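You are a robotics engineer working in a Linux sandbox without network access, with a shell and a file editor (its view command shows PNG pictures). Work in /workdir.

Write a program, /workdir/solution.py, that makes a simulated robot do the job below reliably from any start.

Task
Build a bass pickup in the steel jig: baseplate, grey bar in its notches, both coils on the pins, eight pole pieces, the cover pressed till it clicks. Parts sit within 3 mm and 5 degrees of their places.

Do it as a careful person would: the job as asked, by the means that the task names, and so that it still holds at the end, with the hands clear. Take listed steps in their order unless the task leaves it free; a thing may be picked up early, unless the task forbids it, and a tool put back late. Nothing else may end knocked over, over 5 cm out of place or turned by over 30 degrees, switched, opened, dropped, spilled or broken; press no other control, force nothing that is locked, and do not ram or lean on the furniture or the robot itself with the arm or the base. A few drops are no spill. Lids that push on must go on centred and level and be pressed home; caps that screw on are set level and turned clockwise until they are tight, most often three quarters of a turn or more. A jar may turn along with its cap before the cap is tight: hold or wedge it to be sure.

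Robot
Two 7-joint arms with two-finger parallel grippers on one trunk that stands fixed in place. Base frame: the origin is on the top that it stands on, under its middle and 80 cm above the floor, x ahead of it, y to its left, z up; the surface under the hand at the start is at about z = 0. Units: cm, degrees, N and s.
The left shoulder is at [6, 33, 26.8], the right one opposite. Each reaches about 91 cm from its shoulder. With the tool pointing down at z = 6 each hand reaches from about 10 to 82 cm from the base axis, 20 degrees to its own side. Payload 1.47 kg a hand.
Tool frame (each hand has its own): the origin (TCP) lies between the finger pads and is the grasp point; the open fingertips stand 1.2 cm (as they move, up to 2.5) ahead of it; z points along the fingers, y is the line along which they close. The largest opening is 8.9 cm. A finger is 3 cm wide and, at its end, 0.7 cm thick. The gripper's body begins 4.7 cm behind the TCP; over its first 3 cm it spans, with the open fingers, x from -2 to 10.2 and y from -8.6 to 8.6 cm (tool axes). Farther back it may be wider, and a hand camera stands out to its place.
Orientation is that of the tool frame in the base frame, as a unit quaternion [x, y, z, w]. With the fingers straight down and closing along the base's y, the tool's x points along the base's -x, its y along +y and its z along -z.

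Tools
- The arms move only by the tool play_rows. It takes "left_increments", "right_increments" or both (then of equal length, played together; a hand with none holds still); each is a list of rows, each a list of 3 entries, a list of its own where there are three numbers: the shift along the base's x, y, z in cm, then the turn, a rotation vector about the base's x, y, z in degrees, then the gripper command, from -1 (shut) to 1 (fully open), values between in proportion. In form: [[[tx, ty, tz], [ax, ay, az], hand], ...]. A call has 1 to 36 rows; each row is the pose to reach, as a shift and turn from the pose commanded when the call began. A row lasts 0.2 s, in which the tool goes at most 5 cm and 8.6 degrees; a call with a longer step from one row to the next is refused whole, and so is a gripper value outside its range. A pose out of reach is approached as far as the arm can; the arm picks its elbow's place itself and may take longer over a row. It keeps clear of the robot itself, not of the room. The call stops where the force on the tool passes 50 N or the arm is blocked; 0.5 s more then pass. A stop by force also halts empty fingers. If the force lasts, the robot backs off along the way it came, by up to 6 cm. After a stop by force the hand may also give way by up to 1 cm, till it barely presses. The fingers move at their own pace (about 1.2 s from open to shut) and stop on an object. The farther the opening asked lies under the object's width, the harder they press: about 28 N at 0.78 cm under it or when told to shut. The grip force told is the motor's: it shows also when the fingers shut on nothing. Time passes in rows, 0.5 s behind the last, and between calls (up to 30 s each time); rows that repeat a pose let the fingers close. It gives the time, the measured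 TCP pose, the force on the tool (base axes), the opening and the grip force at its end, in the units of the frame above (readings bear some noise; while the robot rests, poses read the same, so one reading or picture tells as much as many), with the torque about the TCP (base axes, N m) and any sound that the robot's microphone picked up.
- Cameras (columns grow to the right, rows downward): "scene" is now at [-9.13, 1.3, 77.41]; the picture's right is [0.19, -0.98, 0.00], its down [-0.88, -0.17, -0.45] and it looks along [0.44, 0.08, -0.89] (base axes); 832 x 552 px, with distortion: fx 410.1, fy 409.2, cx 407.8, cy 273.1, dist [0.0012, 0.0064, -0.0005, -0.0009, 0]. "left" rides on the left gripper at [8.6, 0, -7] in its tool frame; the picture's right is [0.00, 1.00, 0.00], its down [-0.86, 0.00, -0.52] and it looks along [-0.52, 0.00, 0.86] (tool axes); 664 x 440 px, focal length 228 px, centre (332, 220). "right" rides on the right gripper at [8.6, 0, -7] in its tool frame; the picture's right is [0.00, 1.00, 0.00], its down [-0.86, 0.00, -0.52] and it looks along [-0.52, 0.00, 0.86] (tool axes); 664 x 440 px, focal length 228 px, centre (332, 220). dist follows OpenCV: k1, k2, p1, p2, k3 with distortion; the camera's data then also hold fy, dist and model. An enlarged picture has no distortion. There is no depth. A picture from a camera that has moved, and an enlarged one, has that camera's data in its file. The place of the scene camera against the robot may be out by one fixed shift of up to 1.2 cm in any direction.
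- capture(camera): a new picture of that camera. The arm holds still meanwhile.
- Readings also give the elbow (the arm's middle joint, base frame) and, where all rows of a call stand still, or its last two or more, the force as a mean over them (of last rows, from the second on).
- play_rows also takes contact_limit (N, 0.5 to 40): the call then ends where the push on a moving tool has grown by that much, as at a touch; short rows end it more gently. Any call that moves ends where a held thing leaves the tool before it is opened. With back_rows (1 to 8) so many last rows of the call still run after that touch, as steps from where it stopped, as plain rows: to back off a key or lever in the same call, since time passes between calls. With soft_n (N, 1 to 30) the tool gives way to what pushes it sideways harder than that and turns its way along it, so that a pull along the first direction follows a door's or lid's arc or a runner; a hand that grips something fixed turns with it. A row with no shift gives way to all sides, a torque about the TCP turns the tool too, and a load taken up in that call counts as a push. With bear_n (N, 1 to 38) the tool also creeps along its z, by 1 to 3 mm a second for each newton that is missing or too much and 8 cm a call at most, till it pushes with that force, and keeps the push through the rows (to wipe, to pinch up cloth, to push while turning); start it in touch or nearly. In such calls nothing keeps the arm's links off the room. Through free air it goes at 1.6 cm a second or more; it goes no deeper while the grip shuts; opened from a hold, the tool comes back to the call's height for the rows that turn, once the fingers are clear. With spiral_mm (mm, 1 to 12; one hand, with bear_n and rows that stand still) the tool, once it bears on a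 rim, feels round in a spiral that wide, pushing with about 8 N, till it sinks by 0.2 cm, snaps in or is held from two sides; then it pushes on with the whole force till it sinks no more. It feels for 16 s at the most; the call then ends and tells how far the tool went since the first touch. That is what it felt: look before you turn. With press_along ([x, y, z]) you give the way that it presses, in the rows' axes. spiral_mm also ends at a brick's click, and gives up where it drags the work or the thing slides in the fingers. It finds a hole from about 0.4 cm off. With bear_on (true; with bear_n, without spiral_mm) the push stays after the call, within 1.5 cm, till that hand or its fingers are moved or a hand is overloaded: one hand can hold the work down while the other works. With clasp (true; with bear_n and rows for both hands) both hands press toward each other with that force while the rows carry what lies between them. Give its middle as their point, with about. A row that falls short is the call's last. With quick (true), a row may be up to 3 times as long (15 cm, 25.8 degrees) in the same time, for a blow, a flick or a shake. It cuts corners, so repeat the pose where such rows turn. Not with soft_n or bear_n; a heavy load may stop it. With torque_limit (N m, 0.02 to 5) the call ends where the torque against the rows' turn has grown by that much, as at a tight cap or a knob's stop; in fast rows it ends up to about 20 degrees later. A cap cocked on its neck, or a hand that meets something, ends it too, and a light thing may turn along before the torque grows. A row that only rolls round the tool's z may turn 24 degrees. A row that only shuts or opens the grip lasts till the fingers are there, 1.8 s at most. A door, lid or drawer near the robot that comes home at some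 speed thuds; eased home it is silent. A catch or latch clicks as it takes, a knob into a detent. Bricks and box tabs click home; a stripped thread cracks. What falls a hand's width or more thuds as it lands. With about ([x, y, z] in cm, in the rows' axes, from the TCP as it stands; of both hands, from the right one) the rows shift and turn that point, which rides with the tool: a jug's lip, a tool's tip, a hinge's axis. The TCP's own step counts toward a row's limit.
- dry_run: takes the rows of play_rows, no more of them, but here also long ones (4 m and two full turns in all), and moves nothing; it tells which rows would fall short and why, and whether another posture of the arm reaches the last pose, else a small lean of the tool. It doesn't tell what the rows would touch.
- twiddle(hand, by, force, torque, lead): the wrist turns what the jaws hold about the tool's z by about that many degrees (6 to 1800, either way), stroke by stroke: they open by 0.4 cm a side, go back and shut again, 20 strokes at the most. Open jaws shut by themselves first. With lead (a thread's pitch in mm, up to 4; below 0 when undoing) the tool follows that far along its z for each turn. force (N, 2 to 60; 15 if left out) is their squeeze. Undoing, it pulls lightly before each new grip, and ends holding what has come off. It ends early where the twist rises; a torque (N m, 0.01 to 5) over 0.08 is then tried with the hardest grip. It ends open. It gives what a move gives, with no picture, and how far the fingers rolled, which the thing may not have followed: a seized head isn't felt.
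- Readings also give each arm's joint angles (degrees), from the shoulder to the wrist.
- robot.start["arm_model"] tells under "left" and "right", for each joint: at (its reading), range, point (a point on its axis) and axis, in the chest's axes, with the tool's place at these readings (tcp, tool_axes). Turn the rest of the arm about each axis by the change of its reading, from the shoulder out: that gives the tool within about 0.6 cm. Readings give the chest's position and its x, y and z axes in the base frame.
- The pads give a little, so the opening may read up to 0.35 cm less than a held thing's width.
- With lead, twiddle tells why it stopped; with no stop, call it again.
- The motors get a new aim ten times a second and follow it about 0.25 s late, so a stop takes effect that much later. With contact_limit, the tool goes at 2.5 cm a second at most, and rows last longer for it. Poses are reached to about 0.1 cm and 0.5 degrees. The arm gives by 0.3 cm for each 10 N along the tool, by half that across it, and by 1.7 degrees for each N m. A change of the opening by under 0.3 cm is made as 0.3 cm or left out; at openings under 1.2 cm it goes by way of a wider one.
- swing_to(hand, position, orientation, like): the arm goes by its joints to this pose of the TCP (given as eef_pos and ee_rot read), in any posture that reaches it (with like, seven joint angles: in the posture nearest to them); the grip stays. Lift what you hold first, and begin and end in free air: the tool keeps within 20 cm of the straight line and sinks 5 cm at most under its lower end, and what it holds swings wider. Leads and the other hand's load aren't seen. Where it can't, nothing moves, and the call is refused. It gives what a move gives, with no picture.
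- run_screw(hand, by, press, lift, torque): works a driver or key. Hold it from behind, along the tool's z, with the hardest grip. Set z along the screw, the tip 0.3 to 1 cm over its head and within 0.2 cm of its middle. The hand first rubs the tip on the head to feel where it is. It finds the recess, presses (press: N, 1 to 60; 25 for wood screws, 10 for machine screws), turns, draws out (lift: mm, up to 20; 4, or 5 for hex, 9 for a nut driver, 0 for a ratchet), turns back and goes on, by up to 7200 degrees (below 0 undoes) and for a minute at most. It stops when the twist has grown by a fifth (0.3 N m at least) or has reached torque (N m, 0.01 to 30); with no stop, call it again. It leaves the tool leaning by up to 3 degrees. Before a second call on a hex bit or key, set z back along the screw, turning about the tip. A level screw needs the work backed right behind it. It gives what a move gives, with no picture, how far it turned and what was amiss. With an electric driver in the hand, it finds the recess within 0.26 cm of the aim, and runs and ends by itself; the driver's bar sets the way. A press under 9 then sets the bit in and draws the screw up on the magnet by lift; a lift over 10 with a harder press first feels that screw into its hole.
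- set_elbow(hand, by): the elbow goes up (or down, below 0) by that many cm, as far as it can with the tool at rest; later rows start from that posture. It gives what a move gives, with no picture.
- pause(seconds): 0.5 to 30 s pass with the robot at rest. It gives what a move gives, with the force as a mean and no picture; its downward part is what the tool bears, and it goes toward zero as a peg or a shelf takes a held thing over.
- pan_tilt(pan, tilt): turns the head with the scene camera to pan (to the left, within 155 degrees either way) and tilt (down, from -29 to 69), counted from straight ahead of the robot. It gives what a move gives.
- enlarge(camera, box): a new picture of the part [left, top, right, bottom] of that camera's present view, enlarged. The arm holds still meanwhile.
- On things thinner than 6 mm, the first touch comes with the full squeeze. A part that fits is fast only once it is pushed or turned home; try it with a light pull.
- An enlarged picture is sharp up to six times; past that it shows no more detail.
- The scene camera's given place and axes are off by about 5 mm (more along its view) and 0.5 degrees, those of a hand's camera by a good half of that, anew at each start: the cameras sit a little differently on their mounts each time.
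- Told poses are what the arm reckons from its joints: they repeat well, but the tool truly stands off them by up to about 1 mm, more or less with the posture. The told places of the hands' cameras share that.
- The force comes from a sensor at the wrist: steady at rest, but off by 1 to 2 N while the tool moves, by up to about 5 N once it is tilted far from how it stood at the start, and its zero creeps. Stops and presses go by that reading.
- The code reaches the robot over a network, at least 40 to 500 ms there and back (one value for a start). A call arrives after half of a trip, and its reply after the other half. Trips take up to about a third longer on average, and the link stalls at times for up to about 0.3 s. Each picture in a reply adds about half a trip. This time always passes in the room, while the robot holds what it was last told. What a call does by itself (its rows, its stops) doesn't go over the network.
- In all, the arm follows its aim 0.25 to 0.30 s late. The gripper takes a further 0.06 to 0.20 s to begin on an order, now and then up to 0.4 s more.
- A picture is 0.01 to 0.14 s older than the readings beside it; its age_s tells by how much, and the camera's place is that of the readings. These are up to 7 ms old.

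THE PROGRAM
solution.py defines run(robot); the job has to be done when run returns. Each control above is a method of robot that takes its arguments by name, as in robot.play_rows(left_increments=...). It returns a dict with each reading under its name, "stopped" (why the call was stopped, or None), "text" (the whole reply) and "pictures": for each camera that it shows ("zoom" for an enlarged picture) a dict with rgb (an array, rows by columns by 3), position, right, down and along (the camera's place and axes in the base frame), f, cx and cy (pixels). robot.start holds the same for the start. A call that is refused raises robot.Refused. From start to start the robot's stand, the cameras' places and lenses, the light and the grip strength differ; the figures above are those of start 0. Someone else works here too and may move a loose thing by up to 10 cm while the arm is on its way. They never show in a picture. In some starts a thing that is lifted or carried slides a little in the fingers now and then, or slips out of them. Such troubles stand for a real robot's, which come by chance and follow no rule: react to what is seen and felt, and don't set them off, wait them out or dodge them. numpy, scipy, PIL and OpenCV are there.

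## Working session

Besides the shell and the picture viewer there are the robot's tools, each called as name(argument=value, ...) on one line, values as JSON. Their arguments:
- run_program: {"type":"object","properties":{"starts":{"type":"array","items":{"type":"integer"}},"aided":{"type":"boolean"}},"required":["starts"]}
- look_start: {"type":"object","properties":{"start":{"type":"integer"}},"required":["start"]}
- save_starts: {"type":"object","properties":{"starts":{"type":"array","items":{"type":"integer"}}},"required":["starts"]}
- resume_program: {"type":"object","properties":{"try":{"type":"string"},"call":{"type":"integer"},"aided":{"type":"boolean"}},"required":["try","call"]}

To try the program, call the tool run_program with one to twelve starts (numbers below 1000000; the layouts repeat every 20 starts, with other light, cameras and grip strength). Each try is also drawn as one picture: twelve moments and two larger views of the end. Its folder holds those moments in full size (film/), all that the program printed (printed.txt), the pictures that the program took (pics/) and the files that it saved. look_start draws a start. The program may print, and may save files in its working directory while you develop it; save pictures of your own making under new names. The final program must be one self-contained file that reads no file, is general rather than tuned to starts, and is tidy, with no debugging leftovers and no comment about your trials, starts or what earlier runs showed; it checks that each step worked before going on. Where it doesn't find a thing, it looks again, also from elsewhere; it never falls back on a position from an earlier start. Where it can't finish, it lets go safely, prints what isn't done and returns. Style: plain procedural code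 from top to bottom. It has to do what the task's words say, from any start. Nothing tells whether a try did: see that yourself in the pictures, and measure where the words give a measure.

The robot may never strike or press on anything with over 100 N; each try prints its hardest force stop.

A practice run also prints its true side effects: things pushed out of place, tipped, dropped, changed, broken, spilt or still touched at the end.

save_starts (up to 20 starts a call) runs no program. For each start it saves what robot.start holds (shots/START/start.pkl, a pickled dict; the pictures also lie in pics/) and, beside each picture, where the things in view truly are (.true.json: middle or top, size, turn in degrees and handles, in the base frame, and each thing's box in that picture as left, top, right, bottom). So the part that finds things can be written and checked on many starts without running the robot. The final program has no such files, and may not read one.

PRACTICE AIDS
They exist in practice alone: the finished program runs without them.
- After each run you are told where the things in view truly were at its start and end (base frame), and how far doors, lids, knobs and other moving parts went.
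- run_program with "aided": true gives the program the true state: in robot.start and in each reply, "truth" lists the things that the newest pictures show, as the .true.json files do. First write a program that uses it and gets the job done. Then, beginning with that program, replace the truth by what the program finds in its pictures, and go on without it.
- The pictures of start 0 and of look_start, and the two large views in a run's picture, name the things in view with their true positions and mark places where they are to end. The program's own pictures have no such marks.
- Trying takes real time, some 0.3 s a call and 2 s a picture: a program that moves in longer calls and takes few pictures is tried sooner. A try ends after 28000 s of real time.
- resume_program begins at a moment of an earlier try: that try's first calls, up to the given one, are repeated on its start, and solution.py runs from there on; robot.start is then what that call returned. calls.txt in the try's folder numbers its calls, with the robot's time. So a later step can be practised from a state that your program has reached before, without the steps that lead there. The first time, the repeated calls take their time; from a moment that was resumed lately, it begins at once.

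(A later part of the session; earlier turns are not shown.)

```bash
cd /workdir && sed -n 420,780p solution.py
```

```text
class Stuck(Exception):
    """The job can't go on."""


DOWN = pose_of(turn=(0, 180, 0))
SHOULDER = pose_of((6, 33, 26.8))
NEAREST, FARTHEST = 20.5, 68
WIDE_OPEN = 8.9
# The arm's usual posture, and a folded one for places closer than NEAREST to the shoulder.
POSTURES = {False: dict(like=[30, -10, -10, 140, 0, 50, -70], yaw=90),
            True: dict(like=[87, -26, -72, 135, 150, -56, -56], yaw=-90)}


def fingertip(width):
    """How far the fingertips stand ahead of the TCP at this opening."""
    return np.sqrt(5.75 ** 2 - (width / 2 - 0.8) ** 2) - 3.23


def finger_boxes(tool, width):
    tip = fingertip(width)
    boxes = [block((5, 18, 8), (0.4, 0, -12.6))]
    for side in (-1, 1):
        boxes += [block((3.2, 0.85, 5), (0, side * (width / 2 + 0.41), tip - 4.95)),
                  block((3.2, 2.6, 6), (0, side * (width / 2 + 1.4), tip - 7.4))]
    return [(tool @ pose, half) for pose, half in boxes]


def hand_pose(reading, hand):
    turn = Rotation.from_quat(reading[hand + "_ee_rot"]).as_rotvec(degrees=True)
    return pose_of(reading[hand + "_eef_pos"], turn)


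def command(cell, control, **arguments):
    """Call the robot, keep its readings, and notice a part that has slipped out."""
    reply = getattr(cell.robot, control)(**arguments)
    if "left_eef_pos" in reply:
        cell.tool, cell.width = hand_pose(reply, "left"), reply["left_gripper_width"]
        cell.joints = reply["left_joint angles"]
    cell.clicked |= any("heard" in line and ("snap" in line or "click" in line) for line in reply["text"].splitlines())
    if cell.held and ("left the tool" in (reply.get("stopped") or "") or cell.width < cell.gripped - 0.5):
        cell.held = None
        raise Slipped
    return reply


def path_through(start, goals, step):
    path = []
    for goal in goals:
        shift, turn = difference(goal, start)
        count = int(max(np.linalg.norm(shift) / step, np.linalg.norm(turn) / 8)) + 1
        for share in np.arange(1, count + 1) / count:
            path.append(pose_of(start[:3, 3] + share * shift, share * turn))
            path[-1][:3, :3] = path[-1][:3, :3] @ start[:3, :3]
        start = goal
    return path


def rows_of(path, start, opening):
    return [[*(v.tolist() for v in difference(pose, start)), 2 * opening / WIDE_OPEN - 1] for pose in path]


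def move(cell, *goals, step=4.5, **feel):
    """Take the hand through the goals in straight lines. Returns False if it was stopped."""
    start, path = cell.tool, path_through(cell.tool, goals, step)
    for first in range(0, len(path), 36):
        stretch = path[first:first + 36]
        if command(cell, "play_rows", left_increments=rows_of(stretch, start, cell.opening), **feel)["stopped"]:
            return False
        start = stretch[-1]
    return True


def set_fingers(cell, opening):
    cell.opening = max(0.0, opening)
    command(cell, "play_rows", left_increments=rows_of([cell.tool] * 3, cell.tool, cell.opening))


def let_go(cell):
    """Open the fingers a little and rise clear of the work."""
    cell.held = None
    set_fingers(cell, min(WIDE_OPEN, max(cell.width, cell.opening) + 0.9))
    move(cell, at_height(cell.tool, max(cell.tool[2, 3] + 1, cell.bench + 10)))


def set_down(cell):
    """Lower what the hand holds onto whatever is under it, and let go."""
    cell.held = None
    move(cell, at_height(cell.tool, 0), step=0.25, contact_limit=3)
    let_go(cell)


def swing(cell, place, folded):
    posture = POSTURES[folded]
    turn = Rotation.from_matrix((level(place, posture["yaw"]) @ DOWN)[:3, :3])
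    command(cell, "swing_to", hand="left", position=[float(v) for v in place],
            orientation=turn.as_quat().tolist(), like=posture["like"])
    cell.folded = folded


def change_posture(cell):
    """Fold or unfold the arm, at a place that both postures reach."""
    place = level((34, 28, 19), POSTURES[cell.folded]["yaw"]) @ DOWN
    move(cell, at_height(cell.tool, place[2, 3]), place)
    swing(cell, place[:3, 3], not cell.folded)


def facing(pose, folded=False):
    """The same pose of a part, turned end for end if that suits the wrist better."""
    suits = (yaw_of(pose) - POSTURES[folded]["yaw"] + 45) % 360 < 180
    return pose if suits else pose @ level((0, 0, 0), 180)


def travel(cell, goal, opening, folded=False):
    """Take the empty hand to a goal above the work, changing the arm's posture if need be."""
    cell.opening = opening
    if folded != cell.folded:
        change_posture(cell)
    height = max(cell.tool[2, 3], goal[2, 3])
    if not move(cell, at_height(cell.tool, height), at_height(goal, height), goal):
        raise Stuck("the arm was stopped on its way")


def keep_posture(cell):
    """Elbow and wrist wander over many moves. If they have gone far, swing back to the usual posture above the jig."""
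    if not cell.folded and max(abs(cell.joints[2]), abs(cell.joints[4])) > 45:
        travel(cell, moved(cell.jig, z=18) @ DOWN, cell.opening)
        with suppress(cell.robot.Refused):
            swing(cell, cell.tool[:3, 3], folded=False)


def zoom_box(view, points):
    """The smallest part of a picture, of the same shape, that holds these points."""
    pixels, size = project(view, points), np.array(view["rgb"].shape[1::-1])
    half = size / 2 * np.clip((np.ptp(pixels, axis=0) / size).max(), 1 / 6, 1)
    middle = np.clip((pixels.min(0) + pixels.max(0)) / 2, half, size - half)
    return [int(v) for v in (*(middle - half), *(middle + half))]


def corners_of(pose, size):
    return place_points(pose, np.array(list(product((-0.5, 0.5), (-0.5, 0.5), (0, 1)))) * size)


def photograph(cell, pose, size):
    """A view from the hand camera, enlarged round a box of this size that stands at `pose`."""
    box = zoom_box({**cell.lens, "camera": cell.tool @ cell.seat}, corners_of(pose, size))
    picture = command(cell, "enlarge", camera="left", box=box)["pictures"]["zoom"]
    return make_view(picture, cell.mount, finger_boxes(cell.tool, cell.width))


# ---------------------------------------------------------------- finding things

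LEVEL_SLACK = (0.3, 0.3, 0.5, 0.2, 0.2, 3)
RESTING_SLACK = (0.3, 0.3, 0.01, 0.05, 0.05, 3)
# How far a dropped part may lean on something, about its length and about its width.
LEANS = {"baseplate": (24, 30), "bar": (12, 30), "bar on edge": (12, 30), "coil": (24, 30), "cover": (24, 30),
         "pole piece": (24, 24), "fallen pole piece": (0, 36)}


def best_fit(part, guesses, views, slack, reach, screens=()):
    return max((fit(part, guess, views, slack, reach, screens) for guess in guesses), key=lambda found: found[1])


def colour_at(views, pose, points, average=np.median):
    return average([sample(view["rgb"], project(view, place_points(pose, points))) for view in views], axis=(0, 1))


def overlook(cell, centre, radius):
    """Views of what lies within `radius` of `centre`, from three places above it."""
    views, height = [], max(centre[2, 3], cell.bench) + 8 + 0.9 * radius
    for shift in ((-2, 0), (2, -5), (6, 0)):
        outward = centre[:2, 3] + shift - SHOULDER[:2, 3]
        place = SHOULDER[:2, 3] + unit(outward) * np.clip(np.linalg.norm(outward), NEAREST + 2, FARTHEST - 8)
        travel(cell, level((*place, height), 90) @ DOWN, WIDE_OPEN)
        views.append(photograph(cell, level(centre[:3, 3], 0), (2 * radius, 2 * radius, 2.2)))
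    return views


def spot_jig(cell):
    """Roughly where the jig stands, as seen from the head."""
    for pan in (0, 25, -25):
        centre = np.array((30 * np.cos(np.radians(pan)), 30 * np.sin(np.radians(pan)) + 4, 1.5))
        command(cell, "pan_tilt", pan=pan, tilt=63)
        whole = make_view(command(cell, "capture", camera="scene")["pictures"]["scene"])
        box = zoom_box(whole, corners_of(pose_of(centre), (30, 50, 3)))
        views = [make_view(command(cell, "enlarge", camera="scene", box=box)["pictures"]["zoom"])]
        pose, support = best_fit(JIG, search(JIG, views, centre, 18, turned(range(0, 180, 3))), views, LEVEL_SLACK, 0.4)
        if support > 0.6:
            return facing(flat(pose))
    raise Stuck("the jig is not in sight")


def measure_jig(cell, rough):
    """See the jig from all sides and feel its height; that also calibrates the hand camera."""
    views, poses = [], []
    stations = (17, 0, 0), (9.5, -90, 0), (10, 0, -7), (10, 0, 7), (9.5, 90, 0), (9.5, 180, 0), (13, 90, 0)
    for height, turn, side in stations:
        radius = 1.5 if views else 4
        travel(cell, rough @ level((0, side, height), turn) @ DOWN, WIDE_OPEN)
        view = photograph(cell, moved(rough, z=1), JIG["size"] + (radius, radius, -1))
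        guesses = search(JIG, [view], rough[:3, 3], radius, turned(yaw_of(rough) + np.array([-2, 0, 2])))
        pose, support = best_fit(JIG, guesses, [view], (0.3, 0.3, 0.4, 0.7, 0.7, 1), 0.3)
        if support > 0.6:
            views.append(view)
            poses.append(pose)
            rough = level(np.mean([pose[:3, 3] for pose in poses], axis=0), yaw_of(pose))
    if len(views) < 5:
        raise Stuck("the jig can't be measured")
    on_rim = moved(rough, z=2.2 + fingertip(6.6)) @ DOWN
    travel(cell, moved(on_rim, z=1.5), 6.6)
    if move(cell, moved(on_rim, z=-1.5), step=0.1, contact_limit=2.5):
        raise Stuck("the jig can't be felt where it is seen")
    cell.bench = cell.tool[2, 3] - fingertip(cell.width) - 2.21
    move(cell, at_height(cell.tool, cell.bench + 10))
    cell.mount, pose = calibrate(JIG, views, poses, cell.bench)
    cell.jig = flat(pose)
    cell.plate = moved(cell.jig, z=1.86)
    cell.grey = colour_at(views, pose, [(x, y, 2.2) for x in (-6, 6) for y in (-3, 0, 3)])


def follow_jig(cell):
    """Find the jig again after it has been moved."""
    views = overlook(cell, cell.jig, 14)
    guesses = search(JIG, views, cell.jig[:3, 3], 12, turned(yaw_of(cell.jig) + np.arange(-30, 31, 3)))
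    jig, support = best_fit(JIG, guesses, views, RESTING_SLACK, 0.3)
    if support < 0.55:
        raise Stuck("the jig is gone")
    cell.jig, cell.plate = flat(jig), flat(jig) @ inverse(cell.jig) @ cell.plate


def built_things(cell):
    return [(JIG, cell.jig), *((step.part, cell.plate @ step.place) for step in cell.done)]


def built_solids(cell):
    return [box for thing in built_things(cell) for box in solids_of(*thing)]


def middle_of(part, pose):
    return solids_of(part, pose)[0][0][:3, 3]


def is_taken(cell, part, pose):
    """Whether a part at this pose would be one that is known already, or lie where none can:
    inside another thing, in the foot of an arm or under the table."""
    middle, things = middle_of(part, pose), [*cell.loose, *cell.others, *built_things(cell)]
    known = any(other is part and np.linalg.norm(middle - middle_of(other, place)) < 0.8
                for other, place in [*things, *cell.mistaken])
    inside = any(np.all(np.abs(place_points(inverse(box), middle)) < half + (0.2, 0.2, 0.05))
                 for thing in things for box, half in solids_of(*thing))
    in_foot = np.hypot(middle[0] - SHOULDER[0, 3], abs(middle[1]) - SHOULDER[1, 3]) < 10
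    return known or inside or in_foot or middle[2] < -0.3


def is_genuine(cell, part, pose, views):
    """Tell a part from its look-alikes: the cover from a finished pickup by its empty holes, steel by its colour."""
    def patch(xs, ys, z):
        average = np.mean if part is FALLEN_POLE else np.median
        return colour_at(views, pose, list(product(xs, ys, [z])), average) / cell.grey

    if part is COVER and apart(pose, cell.jig) > 4:
        return patch(HOLES, (-ROW, ROW), 2.2).sum() < 1.3 * patch(HOLES, (-2.3, 0, 2.3), 2.2).sum()
    if part is FALLEN_POLE:
        along, across = np.linspace(-0.8, 0.8, 5), np.linspace(-0.25, 0.25, 7)
        red, _, blue = patch(along, across, 0.85)
        around = [patch(along, [side * 0.95], 0.5)[2] for side in (-1, 1)]
        around += [patch([end * 1.5], across, 0.85)[2] for end in (-1, 1)]
        return red < 1.3 * blue and min(patch([x], across, 0.85)[2] for x in (-0.7, 0, 0.7)) > 1.15 * max(around)
    if part is POLE:
        red, _, blue = patch((-0.24, 0, 0.24), (-0.19, 0, 0.19), 2.2)
        return blue > 0.65 if tilt_of(pose) > 10 else blue > 0.9 and red < 1.2 * blue    # leaning, it mirrors the room
    if part is BAR or part is BAR_ON_EDGE:
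        colours = [patch([x], (-0.1, 0, 0.1), part["size"][2]) for x in (-3, -1.5, 0, 1.5, 3)]
        return all(red < 1.15 * blue and blue < 1.35 for red, _, blue in colours)
    return True


def leans_of(part):
    roll, pitch = LEANS[part["name"]]
    return list(product(range(-roll, roll + 1, 12), range(-pitch, pitch + 1, 6)))


def leaning_slack(part):
    return (0.3, 0.3, 0.4, *(0.1 + np.array(LEANS[part["name"]]) / 5), 3)


def shows(part, pose, support, views, clearly):
    """Whether at least the share `clearly` of a part's edges is there, and some on each of its sides."""
    return support > clearly and weakest_side(part, pose, views) > clearly - 0.33


def sightings(cell, part, views, centre, radius, rise, clearly, leaning=False):
    """Poses where the views suggest a part that isn't known yet, the best first."""
    yaws = [90] if part is POLE else range(0, 180, 10 if part is FALLEN_POLE else 5 if leaning else 4)
    turns = turned(yaws, leans_of(part)) if leaning else turned(yaws)
    if part is BAR or part is BAR_ON_EDGE:    # any straight edge looks a little like the bar
        guesses = search(part, views, centre, radius, turns, rise, 400)
        guesses = [guess for guess in guesses if not is_taken(cell, part, guess)]
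        guesses = [guess for guess in guesses if is_genuine(cell, part, guess, views)][:15]
    else:
        guesses = search(part, views, centre, radius, turns, rise, 40 if part is POLE or part is FALLEN_POLE else 15)
        guesses = [guess for guess in guesses if not is_taken(cell, part, guess)]
    if part is FALLEN_POLE:    # from afar, its edges are too faint to be measured
        return guesses
    slack = leaning_slack(part) if leaning else LEVEL_SLACK
    found = [fit(part, guess, views, slack, 0.25, built_solids(cell)) for guess in guesses]
    found.sort(key=lambda one: -one[1])
    return [pose for pose, support in found if shows(part, pose, support, views, clearly)]


def settled(cell, pose):
    """A pose with the little tilt and height taken out that a part lying flat on the bench can't have."""
    pose = flat(pose) if tilt_of(pose) < 1.5 else pose
    return at_height(flat(pose), cell.bench) if abs(pose[2, 3] - cell.bench) < 0.25 and tilt_of(pose) < 8 else pose


def take_stock(cell):
    """Find the parts on both sides of the jig. Where the flat ones lie, there will be room later."""
    for end in (-19, 19):
        centre = cell.jig @ pose_of((end, 0, 0))
        views = overlook(cell, centre, 14)
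        for part in (COVER, PLATE, COIL, BAR, POLE):
            for pose in sightings(cell, part, views, centre[:3, 3], 14, 0.3 if part is POLE else 0.9, 0.65):
                if is_taken(cell, part, pose):
                    continue
                if not is_genuine(cell, part, pose, views):
                    cell.others += [(part, pose)] if part is COVER else []
                elif part is not POLE or abs(pose[2, 3] - cell.bench) < 0.33:
                    cell.loose.append((part, settled(cell, pose)))
    cell.spots = [at_height(flat(pose), cell.bench) for part, pose in cell.loose if part is PLATE or part is COIL]


def confirm(cell, part, guess):
    """Look at a sighting from close by. Returns the part's pose, or None if it is no such part."""
    views = overlook(cell, guess, part["size"][0] / 2 + 1.5)
    turns = turned(yaw_of(guess) + np.array([-10, 0, 10] if part is FALLEN_POLE else [0]), leans_of(part))
    guesses = [guess @ pose_of(turn=(0, tip, 0)) for tip in (0, -15, 15, -30, 30)]
    guesses += search(part, views, guess[:3, 3] - (0, 0, 1.5), 1.5, turns, 3)
    pose, support = best_fit(part, guesses, views, leaning_slack(part), 0.2, built_solids(cell))
    genuine = is_genuine(cell, part, pose, views)
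    if part is FALLEN_POLE:    # where it leans it doesn't gleam, so its edges have to be plainer
        found = support > (0.55 if genuine else 0.76) and weakest_side(part, pose, views) > 0.42
    else:
        found = genuine and shows(part, pose, support, views, 0.75 if part is POLE else 0.62)
    if found and not is_taken(cell, part, pose):
        return settled(cell, pose)
    cell.mistaken.append((part, guess))
    return None


def search_area(cell, kinds, area, thorough):
    """Look for a part that isn't on the list in one area, at any height, and list it. Returns whether there is one."""
    keep_posture(cell)
    area = at_height(area, cell.bench)
    views = overlook(cell, area, 11)
    for (leaning, radius), part in product(((False, 11), (True, 7))[:1 + thorough], kinds):
        for guess in sightings(cell, part, views, area[:3, 3] - (0, 0, 1.7), radius, 7, 0.5, leaning):
            if not is_taken(cell, part, guess) and is_genuine(cell, part, guess, views):
                pose = confirm(cell, part, guess)
                if pose is not None:
                    cell.loose.append((part, pose))
```

```bash
cd /workdir && sed -n 780,1111p solution.py
```

```text
                    cell.loose.append((part, pose))
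                    return True
    return False


def choose_part(cell, kind, needed, lost_at):
    """Take a loose part of a kind off the list: a missing one if it can be found, else the nearest to the jig."""
    kinds = [FALLEN_POLE, POLE] if kind is POLE else [BAR, BAR_ON_EDGE] if kind is BAR else [kind]
    listed = [k for k, (part, _) in enumerate(cell.loose) if any(part is one for one in kinds)]
    if not listed or (len(listed) < needed and lost_at is not None):
        near = cell.jig if lost_at is None else lost_at
        for xs, ys, close in (((0, 18, -14), (0, -20, 20, -38, 38), 12), ((-6, 6), (-8, 8, -22, 22), 40)):
            areas = sorted((moved(cell.jig, x, y) for x in xs for y in ys), key=lambda area: apart(area, near))
            if any(search_area(cell, kinds, area, apart(area, near) < close) for area in [near, *areas]):
                return cell.loose.pop()
            cell.mistaken = []
    if not listed:
        raise Stuck(f"no {kind['name']} can be found")
    return cell.loose.pop(min(listed, key=lambda k: apart(cell.loose[k][1], cell.jig)))


# ---------------------------------------------------------------- the steps of the job

def step_of(name, part, place, depth, entry, enough, aside=0.0):
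    """`place` is the part's seat on the baseplate. The fingertips reach `depth` under the part's top. Aimed amiss,
    it lands `entry` above its seat, and till there it keeps `aside`; it may be let go once it is down to `enough`."""
    return SimpleNamespace(name=name, part=part, place=pose_of(place), depth=depth,
                           entry=entry, enough=enough, aside=aside)


POLE_STEPS = [step_of(f"pole piece {n + 1}", POLE, (x, y, 0.4), 0.9, 1.85, 1.5)
              for n, (x, y) in enumerate(product(HOLES, (-ROW, ROW)))]
STEPS = [step_of("baseplate", PLATE, (0, 0, 0), 1.76, 0.35, 0.5),
         step_of("bar", BAR, (0, 0, 0.4), 0.47, 0.57, 0.28),
         step_of("first coil", COIL, (0, -ROW, 0.99), 0.9, 0.82, 0.4),
         step_of("second coil", COIL, (0, ROW, 0.99), 0.42, 0.82, 0.62, aside=0.25),
         *POLE_STEPS,
         step_of("cover", COVER, (0, 0, 0.4), 1.7, 1.85, 0.35)]
SETBACKS = 12    # how often one step may go wrong


def is_done(cell, step):
    return any(step is other for other in cell.done)


def look_at(cell, part, pose, radius):
    """The pose of a part that should lie within `radius` of `pose`, or None if it doesn't."""
    views = [photograph(cell, pose, part["size"] + (2 * radius, 2 * radius, 0))]
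    turns = [turn @ moved(pose, *-pose[:3, 3]) for turn in turned([0] if part is POLE else range(-8, 9, 4))]
    guesses = [pose, *search(part, views, pose[:3, 3], radius, turns, count=2)]
    seen, support = best_fit(part, guesses, views, RESTING_SLACK, 0.2, built_solids(cell))
    return seen if support > 0.55 else None


def ways_to_grip(cell, part, pose):
    """Grips to try in turn where something is in the fingers' way: how far from the part's middle, the hand
    turned and pitched by how much, and the least depth at which it holds. Pitched, the fingers' corners grip."""
    if part is FALLEN_POLE:
        square = [yaw_of(cell.jig) - yaw_of(pose) + turn for turn in (0, 90)]
        return [(-1.4, 0, -3, 0.55), (1.4, 0, 0, 0.55),
                *product((1.1, -1.1), square, [0], [0.5]), *product((0.15, 0.65, -0.35), square, [35], [0.7])]
    if part is POLE:
        return list(product((0, 0.9, -0.9), (0, 90), [0], [0.65]))
    if part is PLATE:
        return [(0, 0, 0, 1.55), (3.8, 0, 0, 1.1), (-3.8, 0, 0, 1.1)]
    return [(share * part["size"][0], 0, 0, 0.7 if part is COVER else 0.26) for share in (0, -0.25, 0.25, -0.4, 0.4)]


def grasp_of(part, pose, along, turn, depth, folded):
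    """The part's frame turned to suit the hand, and where the fingertips go.
    They lean sideways with the part, and half as much lengthways."""
    frame = facing(pose @ level((0, 0, 0), turn), folded)
    lean = difference(inverse(flat(frame)) @ frame, np.eye(4))[1] * (1, 0.5, 0)
    return frame, level(place_points(frame, (along, 0, part["size"][2] - depth)), yaw_of(frame)) @ pose_of(turn=lean)


def pick(cell, part, expected, depth):
    """Grip a loose part. Returns its pose in the tool's frame, or None if it isn't there or can't be gripped."""
    keep_posture(cell)
    folded = apart(expected, SHOULDER) < NEAREST
    above = pose_of((0, 0, max(4, cell.bench + 5 - expected[2, 3] - part["size"][2]) + depth))
    travel(cell, grasp_of(part, expected, 0, 0, depth - 2.5, folded)[1] @ above @ DOWN, part["size"][1] + 0.9, folded)
    pose = look_at(cell, part, expected, 1.0)
    for play, (along, turn, pitch, least) in product((0.9, 0.45), ways_to_grip(cell, part, expected)):
        if pose is None:
            break
        width = np.abs(level((0, 0, 0), turn)[1, :2]) @ part["size"][:2]
        frame, tips = grasp_of(part, pose, along, turn, depth, folded)
        hand = pose_of(turn=(0, pitch, 0)) @ pose_of((-1.5 * (pitch > 0), 0, fingertip(width))) @ DOWN
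        keep_posture(cell)
        travel(cell, tips @ above @ hand, width + play, folded)
        grasp = tips @ hand
        if not move(cell, grasp, step=0.3, contact_limit=3):
            move(cell, moved(cell.tool, z=fingertip(width) - fingertip(cell.width) + 0.08))
        short, aside = cell.tool[2, 3] - grasp[2, 3], apart(cell.tool, grasp)
        seen = look_at(cell, part, pose, 0.5)
        if seen is not None and apart(seen, pose) < 0.4 and short < depth - least and aside < 0.3:
            set_fingers(cell, part["size"][1] - 1.6)
            if not part["size"][1] - (0.9 if part is PLATE and along else 0.2) < cell.width < 1.05 * width + 0.15:
                break
            cell.held, cell.gripped = part, cell.width
            twist = np.eye(4) if part is POLE or not turn else inverse(frame) @ pose
            grip = inverse(cell.tool @ DOWN) @ seen @ inverse(pose) @ frame
            return DOWN @ pose_of(grip[:3, 3] * (1, 0, 1), (0, difference(grip, np.eye(4))[1][1], 0)) @ twist
        pose = seen if seen is not None or short < depth else pose
    cell.mistaken += [] if pose is None else [(part, pose)]
    return let_go(cell)


def carry(cell, grip, goal):
    """Lift the held part clear of its neighbours and bring it to `goal`. If the arm falls short, it is set down."""
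    lowest, hand = corners_of(cell.tool @ grip, cell.held["size"])[:, 2].min(), goal @ inverse(grip)
    height = max(cell.tool[2, 3] + max(1.5, cell.bench + 3.4 - lowest), hand[2, 3])
    lifted = move(cell, at_height(cell.tool, height), step=1.2)
    if not (lifted and move(cell, at_height(hand, height), hand, hand, step=2) and apart(cell.tool, hand) < 1):
        set_down(cell)
        raise Slipped


def measure_grip(cell, part, grip):
    """The held part's pose in the tool's frame, which changes if it slides; None if it isn't seen."""
    expected = cell.tool @ grip
    view = photograph(cell, moved(expected, z=-0.4), part["size"] + (1.5, 1.5, 0.4))
    slack = (0.04, 0.04, 0.1, 1, 2, 0.1) if part is WHOLE_POLE else (0.15, 0.05, 0.1, 0.5, 2, 0.3)
    pose, support = best_fit(part, [expected @ pose_of((x, 0, 0)) for x in (0, -0.1, 0.1)], [view], slack, 0.12)
    if support < 0.7:
        top = pose_of((0, 0, part["size"][2]))
        guesses = [moved(expected, z=-slide) @ top @ pose_of(turn=(0, tip, 0)) @ inverse(top)
                   for slide in np.arange(0, 1, 0.15) for tip in range(-18, 19, 6)]
        pose, support = best_fit(part, [pose, *guesses], [view], slack, 0.15)
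    return inverse(cell.tool) @ pose if support > 0.5 else None


def room_round(cell, part, spot):
    """How far a part at this spot is from each of the loose ones."""
    outline = place_points(spot, part["edges"][:, :3])[:, :2]
    return np.array([cdist(outline, place_points(pose, other["edges"][:, :3])[:, :2]).min()
                     for other, pose in cell.loose])


def tip_over(cell, pose):
    """Push over the bar that lies on edge at this pose, with the shut fingers. Returns where it then lies."""
    def beside(y, z):
        return facing(pose, cell.folded) @ pose_of((0, y, z + fingertip(0))) @ DOWN

    travel(cell, beside(-1.7, 4), 0, cell.folded)
    if move(cell, beside(-1.7, 0.85), step=0.3, contact_limit=3):
        move(cell, beside(-1.0, 0.85), beside(-0.3, 1.1), step=0.1, contact_limit=4)
    let_go(cell)
    return facing(pose, cell.folded) @ pose_of((0, 0.95, 0))


def set_aside(cell, grip):
    """Put the held part down where another has left room, to take it up afresh."""
    part = cell.held
    spots = [spot for spot in cell.spots
             if apart(spot, SHOULDER) > NEAREST + 1 and all(room_round(cell, part, spot) > 2.4)]
    if not spots:
        raise Stuck(f"there is no room to put the {part['name']} down")
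    turns, handy = turned(range(0, 360, 90 if part is FALLEN_POLE else 180)), POSTURES[cell.folded]["yaw"] + 10
    spot = max((spot @ turn for spot in spots for turn in turns),
               key=lambda spot: np.cos(np.radians(yaw_of(spot @ inverse(grip) @ DOWN) - handy)))
    nearby = cell.folded and apart(cell.tool, spot) < 20
    if cell.folded and not nearby:    # the straight way would pass too close to the shoulder
        carry(cell, grip, level((SHOULDER[0, 3] + NEAREST, cell.tool[1, 3], cell.bench + 5.2), yaw_of(spot)))
    carry(cell, grip, moved(spot, z=3.4 if nearby else 5.2))
    move(cell, moved(spot, z=-0.5) @ inverse(grip), step=0.2, contact_limit=3)
    pose = at_height(flat(cell.tool @ grip), cell.bench)
    let_go(cell)
    cell.loose.append((BAR, tip_over(cell, pose)) if part is BAR_ON_EDGE else (part, pose))


def lower_into(cell, step, seat, grip):
    """Lower the held part into its seat, feeling round for it if it lands on a rim. Returns whether it went in."""
    goal = seat @ inverse(grip)
    approach = [seat @ pose_of((0, step.aside, step.entry + height)) @ inverse(grip) for height in (0.9, 0.25)]
    if move(cell, *approach, step=0.25, contact_limit=4):
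        move(cell, at_height(goal, cell.tool[2, 3]), moved(goal, z=-0.3), step=0.1, contact_limit=6)
    if step.enough < cell.tool[2, 3] - goal[2, 3] < step.entry + 0.3:
        command(cell, "play_rows", left_increments=rows_of([cell.tool] * 2, cell.tool, cell.opening),
                bear_n=8, spiral_mm=3, press_along=[0, 0, -1])
    return cell.tool[2, 3] - goal[2, 3] < step.enough and apart(cell.tool, goal) < 0.4


def put_in(cell, step, grip):
    """Bring the held part over its seat, see how it sits in the fingers, and lower it in.
    A fallen pole piece is stood up by turning the hand on its side."""
    part, seat, upright = WHOLE_POLE if step.part is POLE else step.part, cell.plate @ step.place, np.eye(4)
    if cell.held is FALLEN_POLE:
        outward = seat[:2, 3] - SHOULDER[:2, 3]
        seat, upright = level(seat[:3, 3], np.degrees(np.arctan2(outward[1], outward[0])) + 50), STOOD_UP
        carry(cell, grip, level(moved(seat, z=4)[:3, 3], 90))
        carry(cell, grip, moved(seat, z=6))
    for _ in range(2):
        carry(cell, grip, moved(seat, z=step.entry + 1.3) @ inverse(upright))
        seen = measure_grip(cell, part, grip @ upright)
        if seen is None:
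            break
        grip = seen @ inverse(upright)
        if tilt_of(cell.tool @ seen) > 6:
            break
        if lower_into(cell, step, seat, seen):
            if part is COVER:
                move(cell, moved(cell.tool, z=-1.3), step=0.1, contact_limit=30)
            return let_go(cell)
    return set_aside(cell, grip)


def press_cover(cell):
    """Press on both margins of the cover with the fingertips."""
    on_top = cell.plate @ pose_of((0, 0, 2.6 + fingertip(3.9))) @ DOWN
    travel(cell, moved(on_top, z=1.5), 3.9)
    move(cell, moved(on_top, z=-1.5), step=0.1, contact_limit=36)
    let_go(cell)


def inspect(cell, steps):
    """Measure the jig and what it holds anew, and note which of these steps' parts are in their seats."""
    stack = joined([(step.part, step.place) for step in STEPS if is_done(cell, step) or step is steps[0]])
    keep_posture(cell)
    for _ in range(2):
        views = []
        for side in (-3.5, 3.5):
            travel(cell, cell.jig @ pose_of((2.5, side, 10)) @ DOWN, cell.opening)
            views.append(photograph(cell, moved(cell.jig, z=2), (14.8, 9.2, 2)))
        jig, support = fit(JIG, cell.jig, views, RESTING_SLACK, 0.25, solids_of(stack, cell.plate))
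        if support > 0.55:
            break
        follow_jig(cell)
    else:
        jig = cell.jig
    plate = at_height(flat(jig @ inverse(cell.jig) @ cell.plate), cell.plate[2, 3])
    cell.jig = at_height(flat(jig), cell.bench)
    guesses = [plate @ pose_of((x, 0, 0)) for x in (0, -0.12, 0.12)]
    seen, support = best_fit(stack, guesses, views, (0.1, 0.1, 0.02, 0.05, 0.05, 1), 0.12, solids_of(JIG, cell.jig))
    cell.plate = flat(seen) if support > 0.5 and apart(seen, cell.jig) < 0.3 else plate
    cell.done = [step for step in cell.done if not any(step is other for other in steps)]
    for step in steps:
        if is_seated(cell, step, views):
            cell.done.append(step)


def sits_at(pose, seat):
    shift, turn = difference(facing(pose), seat)
    return np.abs(shift).max() < 0.2 and np.linalg.norm(turn) < 2.5


def is_seated(cell, step, views):
    seat = cell.plate @ step.place
    slack = (0.06, 0.06, 0.15, 0.5, 0.5, 0.1) if step.part is POLE else (0.1, 0.1, 0.15, 1, 1, 1)
    seen, support = fit(step.part, seat, views, slack, 0.15, built_solids(cell))
    if step.part is POLE:
        top, coil = (colour_at(views, seat, [(r * np.cos(a), r * np.sin(a), z) for a in range(12)])
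                     for r, z in ((0.25, 2.2), (0.8, 1.85)))
        support *= top[2] > 1.15 * coil[2]
    return support > (0.6 if step.part is POLE else 0.7) and sits_at(seen, seat)


def fit_part(cell, step, part, pose):
    """One attempt to take a loose part to its seat, or else to take a neighbour that hems it in out of the way.
    Returns where the part that was handled is, if that is not known for sure."""
    try:
        grip = pick(cell, part, pose, step.depth)
        room = room_round(cell, part, pose)
        if grip is None and any(room < 3) and look_at(cell, part, pose, 0.8) is not None:
            cell.loose.append((part, pose))
            part, pose = cell.loose.pop(room.argmin())
            grip = pick(cell, part, pose, min(0.9, part["size"][2] - 0.1))
            if grip is not None and not (part is step.part is POLE):
                return set_aside(cell, grip)
        if grip is None:
            return pose
        awkward = part is BAR_ON_EDGE or (part is FALLEN_POLE and (grip[0, 3] > -1.25 or grip[0, 0] > -0.99))
        if cell.folded or awkward or tilt_of(cell.tool @ grip) > 5:
            return set_aside(cell, grip)
        put_in(cell, step, grip)
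    except Slipped:
        let_go(cell)
    return cell.tool


def build(cell):
    lost_at, setbacks = None, 0
    while len(cell.done) < len(STEPS):
        step, *later = [step for step in STEPS if not is_done(cell, step)]
        part, pose = choose_part(cell, step.part, 1 + sum(other.part is step.part for other in later), lost_at)
        cell.clicked = cell.clicked and step.part is COVER
        if part is step.part and sits_at(pose, cell.plate @ step.place):
            cell.done.append(step)
        else:
            lost_at = fit_part(cell, step, part, pose)
            if apart(cell.tool, cell.jig) < 9:
                inspect(cell, [step, *(other for other in POLE_STEPS if step.part is POLE and other is not step)])
        if is_done(cell, step):
            lost_at, setbacks, cell.mistaken = None, 0, []
        elif (setbacks := setbacks + 1) > SETBACKS:
            raise Stuck(f"the {step.name} doesn't go into its place")
    for _ in range(2):
        if not cell.clicked:
            press_cover(cell)
    if not cell.clicked:
        cell.done.pop()
        raise Stuck("the cover doesn't click")


def new_cell(robot, tool, lens):
    """All that is known of the robot and the work."""
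    return SimpleNamespace(robot=robot, tool=tool, lens=lens, seat=inverse(tool) @ lens["told"], mount=np.eye(4),
                           joints=robot.start["left_joint angles"], folded=False, width=WIDE_OPEN, opening=WIDE_OPEN,
                           held=None, gripped=0.0, clicked=False,
                           bench=0.0, grey=None, jig=None, plate=None,
                           done=[], loose=[], others=[], mistaken=[], spots=[])


def run(robot):
    cell = new_cell(robot, hand_pose(robot.start, "left"), make_view(robot.start["pictures"]["left"]))
    try:
        rough = spot_jig(cell)
        right = hand_pose(robot.start, "right")
        parked = right.copy()
        parked[:3, 3] = (44, rough[1, 3] - 30, 55)
        command(cell, "play_rows", right_increments=rows_of(path_through(right, [parked], 4.5), right, WIDE_OPEN))
        swing(cell, (*rough[:2, 3], 28), folded=False)
        measure_jig(cell, rough)
        take_stock(cell)
        build(cell)
        print("The pickup is built and its cover has clicked.")
    except (Stuck, robot.Refused) as reason:
        print(f"Stopped: {reason}. Not done:", ", ".join(step.name for step in STEPS if not is_done(cell, step)))
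    if cell.held:
        set_down(cell)
    move(cell, at_height(cell.tool, max(cell.tool[2, 3], cell.bench + 22)))
```

```bash
cd /workdir && for d in runs/044_* runs/045_*; do echo "== $d"; cat $d/printed.txt; wc -l $d/calls.txt; done; sed -n 1,80p runs/044_start100/calls.txt | cut -c1-200
```

```text
== runs/044_start100
The pickup is built and its cover has clicked.
276 runs/044_start100/calls.txt
== runs/044_start101
The pickup is built and its cover has clicked.
277 runs/044_start101/calls.txt
== runs/044_start102
The pickup is built and its cover has clicked.
276 runs/044_start102/calls.txt
== runs/044_start103
The pickup is built and its cover has clicked.
319 runs/044_start103/calls.txt
== runs/044_start104
The pickup is built and its cover has clicked.
314 runs/044_start104/calls.txt
== runs/044_start105
The pickup is built and its cover has clicked.
275 runs/044_start105/calls.txt
== runs/045_start206
The pickup is built and its cover has clicked.
305 runs/045_start206/calls.txt
== runs/045_start207
The pickup is built and its cover has clicked.
275 runs/045_start207/calls.txt
== runs/045_start208
The pickup is built and its cover has clicked.
401 runs/045_start208/calls.txt
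== runs/045_start209
The pickup is built and its cover has clicked.
277 runs/045_start209/calls.txt
== runs/045_start210
The pickup is built and its cover has clicked.
274 runs/045_start210/calls.txt
== runs/045_start211
The pickup is built and its cover has clicked.
484 runs/045_start211/calls.txt
1 1.4 s pan_tilt
2 1.5 s capture
3 1.8 s enlarge
4 4.0 s play_rows
5 6.9 s swing_to
6 8.3 s play_rows
7 8.4 s enlarge
8 12.4 s play_rows
9 12.5 s enlarge
10 16.1 s play_rows
11 16.2 s enlarge
12 18.3 s play_rows
13 18.4 s enlarge
14 22.0 s play_rows
15 22.1 s enlarge
16 25.8 s play_rows
17 25.9 s enlarge
18 29.5 s play_rows
19 29.6 s enlarge
20 34.0 s play_rows
21 38.2 s play_rows
22 39.2 s play_rows
23 42.3 s play_rows
24 42.4 s enlarge
25 43.8 s play_rows
26 43.9 s enlarge
27 45.4 s play_rows
28 45.5 s enlarge
29 57.8 s play_rows
30 57.9 s enlarge
31 59.4 s play_rows
32 59.5 s enlarge
33 60.9 s play_rows
34 61.0 s enlarge
35 72.5 s play_rows
36 72.6 s enlarge
37 74.0 s play_rows
38 78.4 s play_rows
39 78.5 s enlarge
40 80.4 s play_rows
41 81.6 s play_rows
42 85.2 s play_rows
43 85.3 s enlarge
44 87.0 s play_rows
45 89.2 s play_rows
46 90.8 s play_rows
47 91.8 s play_rows
48 93.0 s play_rows
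49 93.0 s enlarge
50 94.5 s play_rows
51 94.6 s enlarge
52 97.1 s play_rows
53 101.3 s swing_to
54 103.5 s play_rows
55 103.6 s enlarge
56 105.0 s play_rows
57 108.5 s play_rows
58 108.6 s enlarge
59 110.4 s play_rows
60 111.6 s play_rows
61 114.2 s play_rows
62 118.7 s play_rows
63 120.3 s play_rows
64 121.3 s play_rows
65 122.5 s play_rows
66 126.4 s swing_to
67 128.0 s play_rows
68 128.1 s enlarge
69 129.6 s play_rows
70 133.6 s play_rows
71 133.7 s enlarge
72 135.4 s play_rows
73 136.8 s play_rows
74 140.4 s play_rows
75 140.5 s enlarge
76 142.2 s play_rows
77 145.5 s play_rows
78 146.9 s play_rows
79 147.9 s play_rows
80 149.1 s play_rows
```

```bash
cd /workdir && cat > /tmp/sheet.py <<'EOF'
import sys,glob,os,re
from PIL import Image, ImageDraw
def sheet(items,out,cols,w=330):
    h=int(w*440/664)
    rows=(len(items)+cols-1)//cols
    S=Image.new('RGB',(cols*w,rows*h),'white')
    for k,(lab,f) in enumerate(items):
        im=Image.open(f).convert('RGB').resize((w,h),Image.LANCZOS)
        d=ImageDraw.Draw(im); d.rectangle((0,0,90,12),fill='black'); d.text((2,0),lab,fill='yellow')
        S.paste(im,((k%cols)*w,(k//cols)*h))
    S.save(out)
if __name__=='__main__':
    run,lo,hi,out,cols,w=sys.argv[1],int(sys.argv[2]),int(sys.argv[3]),sys.argv[4],int(sys.argv[5]),int(sys.argv[6])
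    fs=sorted(glob.glob(run+'/pics/*_zoom.png'))
    items=[(os.path.basename(f)[:3],f) for f in fs if lo<=int(os.path.basename(f)[:3])<=hi]
    sheet(items,out,cols,w)
EOF
python3 /tmp/sheet.py runs/044_start100 40 125 /tmp/s100.png 6 260; for d in runs/044_* runs/045_*; do echo $d $(ls $d/pics | grep png | sed 's/_zoom.png//' | awk '$1>55 && $1<140' | tr '\n' ' '); done
```

```text
runs/044_start100 061 063 069 072 085 089 093 100 103 105 109 113 120 123 125 128 133
runs/044_start101 061 063 069 072 085 089 094 101 103 105 109 114 121 123 125 129 133
runs/044_start102 060 062 068 071 084 088 092 101 103 106 109 114 121 123 125 129 133
runs/044_start103 057 060 063 065 067 070 074 079 086 088 093 097 109 112 117 124 126 129 132 139
runs/044_start104 056 058 060 063 068 072 077 084 086 091 095 107 110 118 120 122 126 128 130 132 136
runs/044_start105 061 063 069 072 085 089 094 101 103 105 109 114 121 123 125 128 133
runs/045_start206 061 063 069 072 085 089 093 102 104 107 110 115 122 124 126 130 134
runs/045_start207 061 063 069 072 085 089 093 100 103 105 109 113 120 123 125 128 133
runs/045_start208 061 063 069 072 085 089 093 101 103 105 109 114 121 123 125 129 136 139
runs/045_start209 060 062 068 071 084 088 092 099 102 104 108 112 121 123 125 129 133
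runs/045_start210 062 064 070 073 086 090 094 103 105 108 111 116 123 125 127 131 135
runs/045_start211 060 062 068 071 084 088 092 101 103 106 109 114 121 123 125 129 133
```

View /tmp/s100.png

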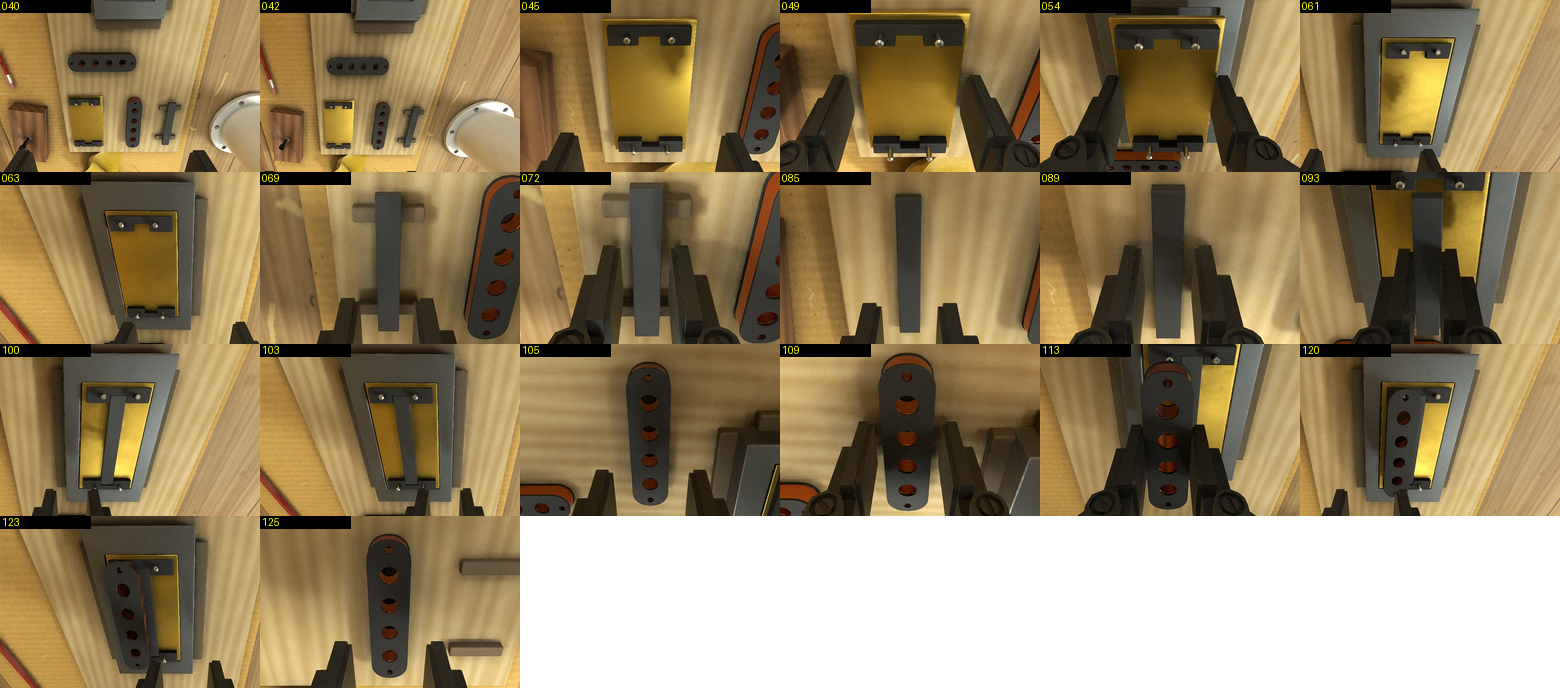

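```bash
cd /workdir && python3 - <<'EOF'
import sys; sys.path.insert(0,'/tmp')
from sheet import sheet
L=[('044_start101',101),('044_start102',101),('044_start105',101),('045_start207',100),('045_start209',99),('045_start211',101)]
sheet([(r[4:]+' '+str(n),f'runs/{r}/pics/{n:03d}_zoom.png') for r,n in L],'/tmp/bars.png',3,520)
EOF
```

```text
(no output)
```

View /tmp/bars.png

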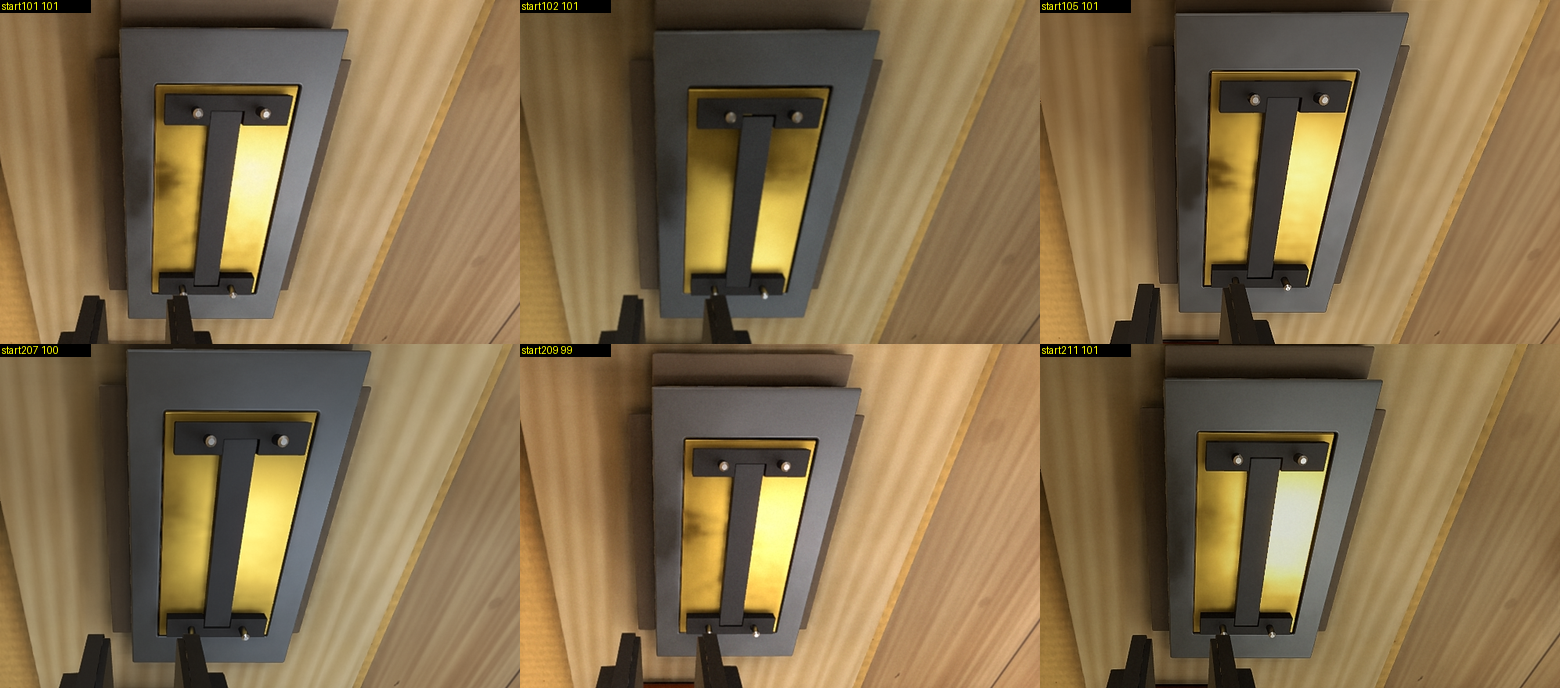

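```bash
cd /workdir && python3 /tmp/sheet.py runs/044_start103 36 150 /tmp/s103.png 6 260; python3 /tmp/sheet.py runs/044_start104 36 150 /tmp/s104.png 6 260; for d in 044_start103 044_start104 045_start206 045_start208 045_start211; do echo $d $(ls runs/$d/pics | grep png | sed 's/_zoom.png//' | awk '$1>135' | tr '\n' ' '); grep -v -E "^[0-9]+ [0-9.]+ s [a-z_]+$" runs/$d/calls.txt | head; done
```

```text
044_start103 139 141 143 146 148 150 152 156 160 167 169 171 175 179 186 188 190 193 198 206 208 210 213 218 224 226 229 232 236 244 246 248 251 256 262 264 266 270 274 280 282 285 288 292 299 301 303 306 310 318 320 324 327 331 338 340 342 345 350 357 359
044_start104 136 140 147 149 151 155 159 166 168 170 174 178 185 187 189 192 197 203 206 208 211 215 222 224 226 230 234 240 243 245 248 252 259 261 263 266 271 277 279 281 284 289 295 297 299 303 307 313 315 317 321 325 331 333 336 339 343 351 353
045_start206 141 143 145 149 153 160 162 164 168 172 179 181 183 186 191 197 200 202 205 210 216 218 221 224 228 235 237 239 242 249 251 253 256 258 260 262 265 274 277 282 288 290 292 295 300 306 308 310 314 318 324 326 329 332 336 344 346
045_start208 136 139 141 144 146 148 153 156 165 167 169 172 174 176 181 184 195 198 206 208 210 213 215 217 219 222 227 233 235 237 241 245 251 253 256 259 263 270 272 274 277 281 288 290 292 295 299 306 308 310 313 317 324 326 328 331 337 339 341 344 346 348 350 353 360 362 364 367 369 371 373 376 380 387 389 391 394 398 404 406 409 412 416 422 424 426 432 436 443 445
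045_start211 140 142 144 148 152 159 161 163 167 171 178 180 182 185 193 195 197 199 202 204 206 208 211 215 219 224 228 232 237 241 248 254 261 267 274 280 285 289 293 297 302 306 313 319 325 332 338 341 346 350 354 357 366 370 374 378 383 387 391 394 405 408 417 423 425 427 430 434 441 443 445 448 452 458 460 462 466 470 476 478 480 483 487 494 496 498 501 505 511 513 515 519 523 530 532
```

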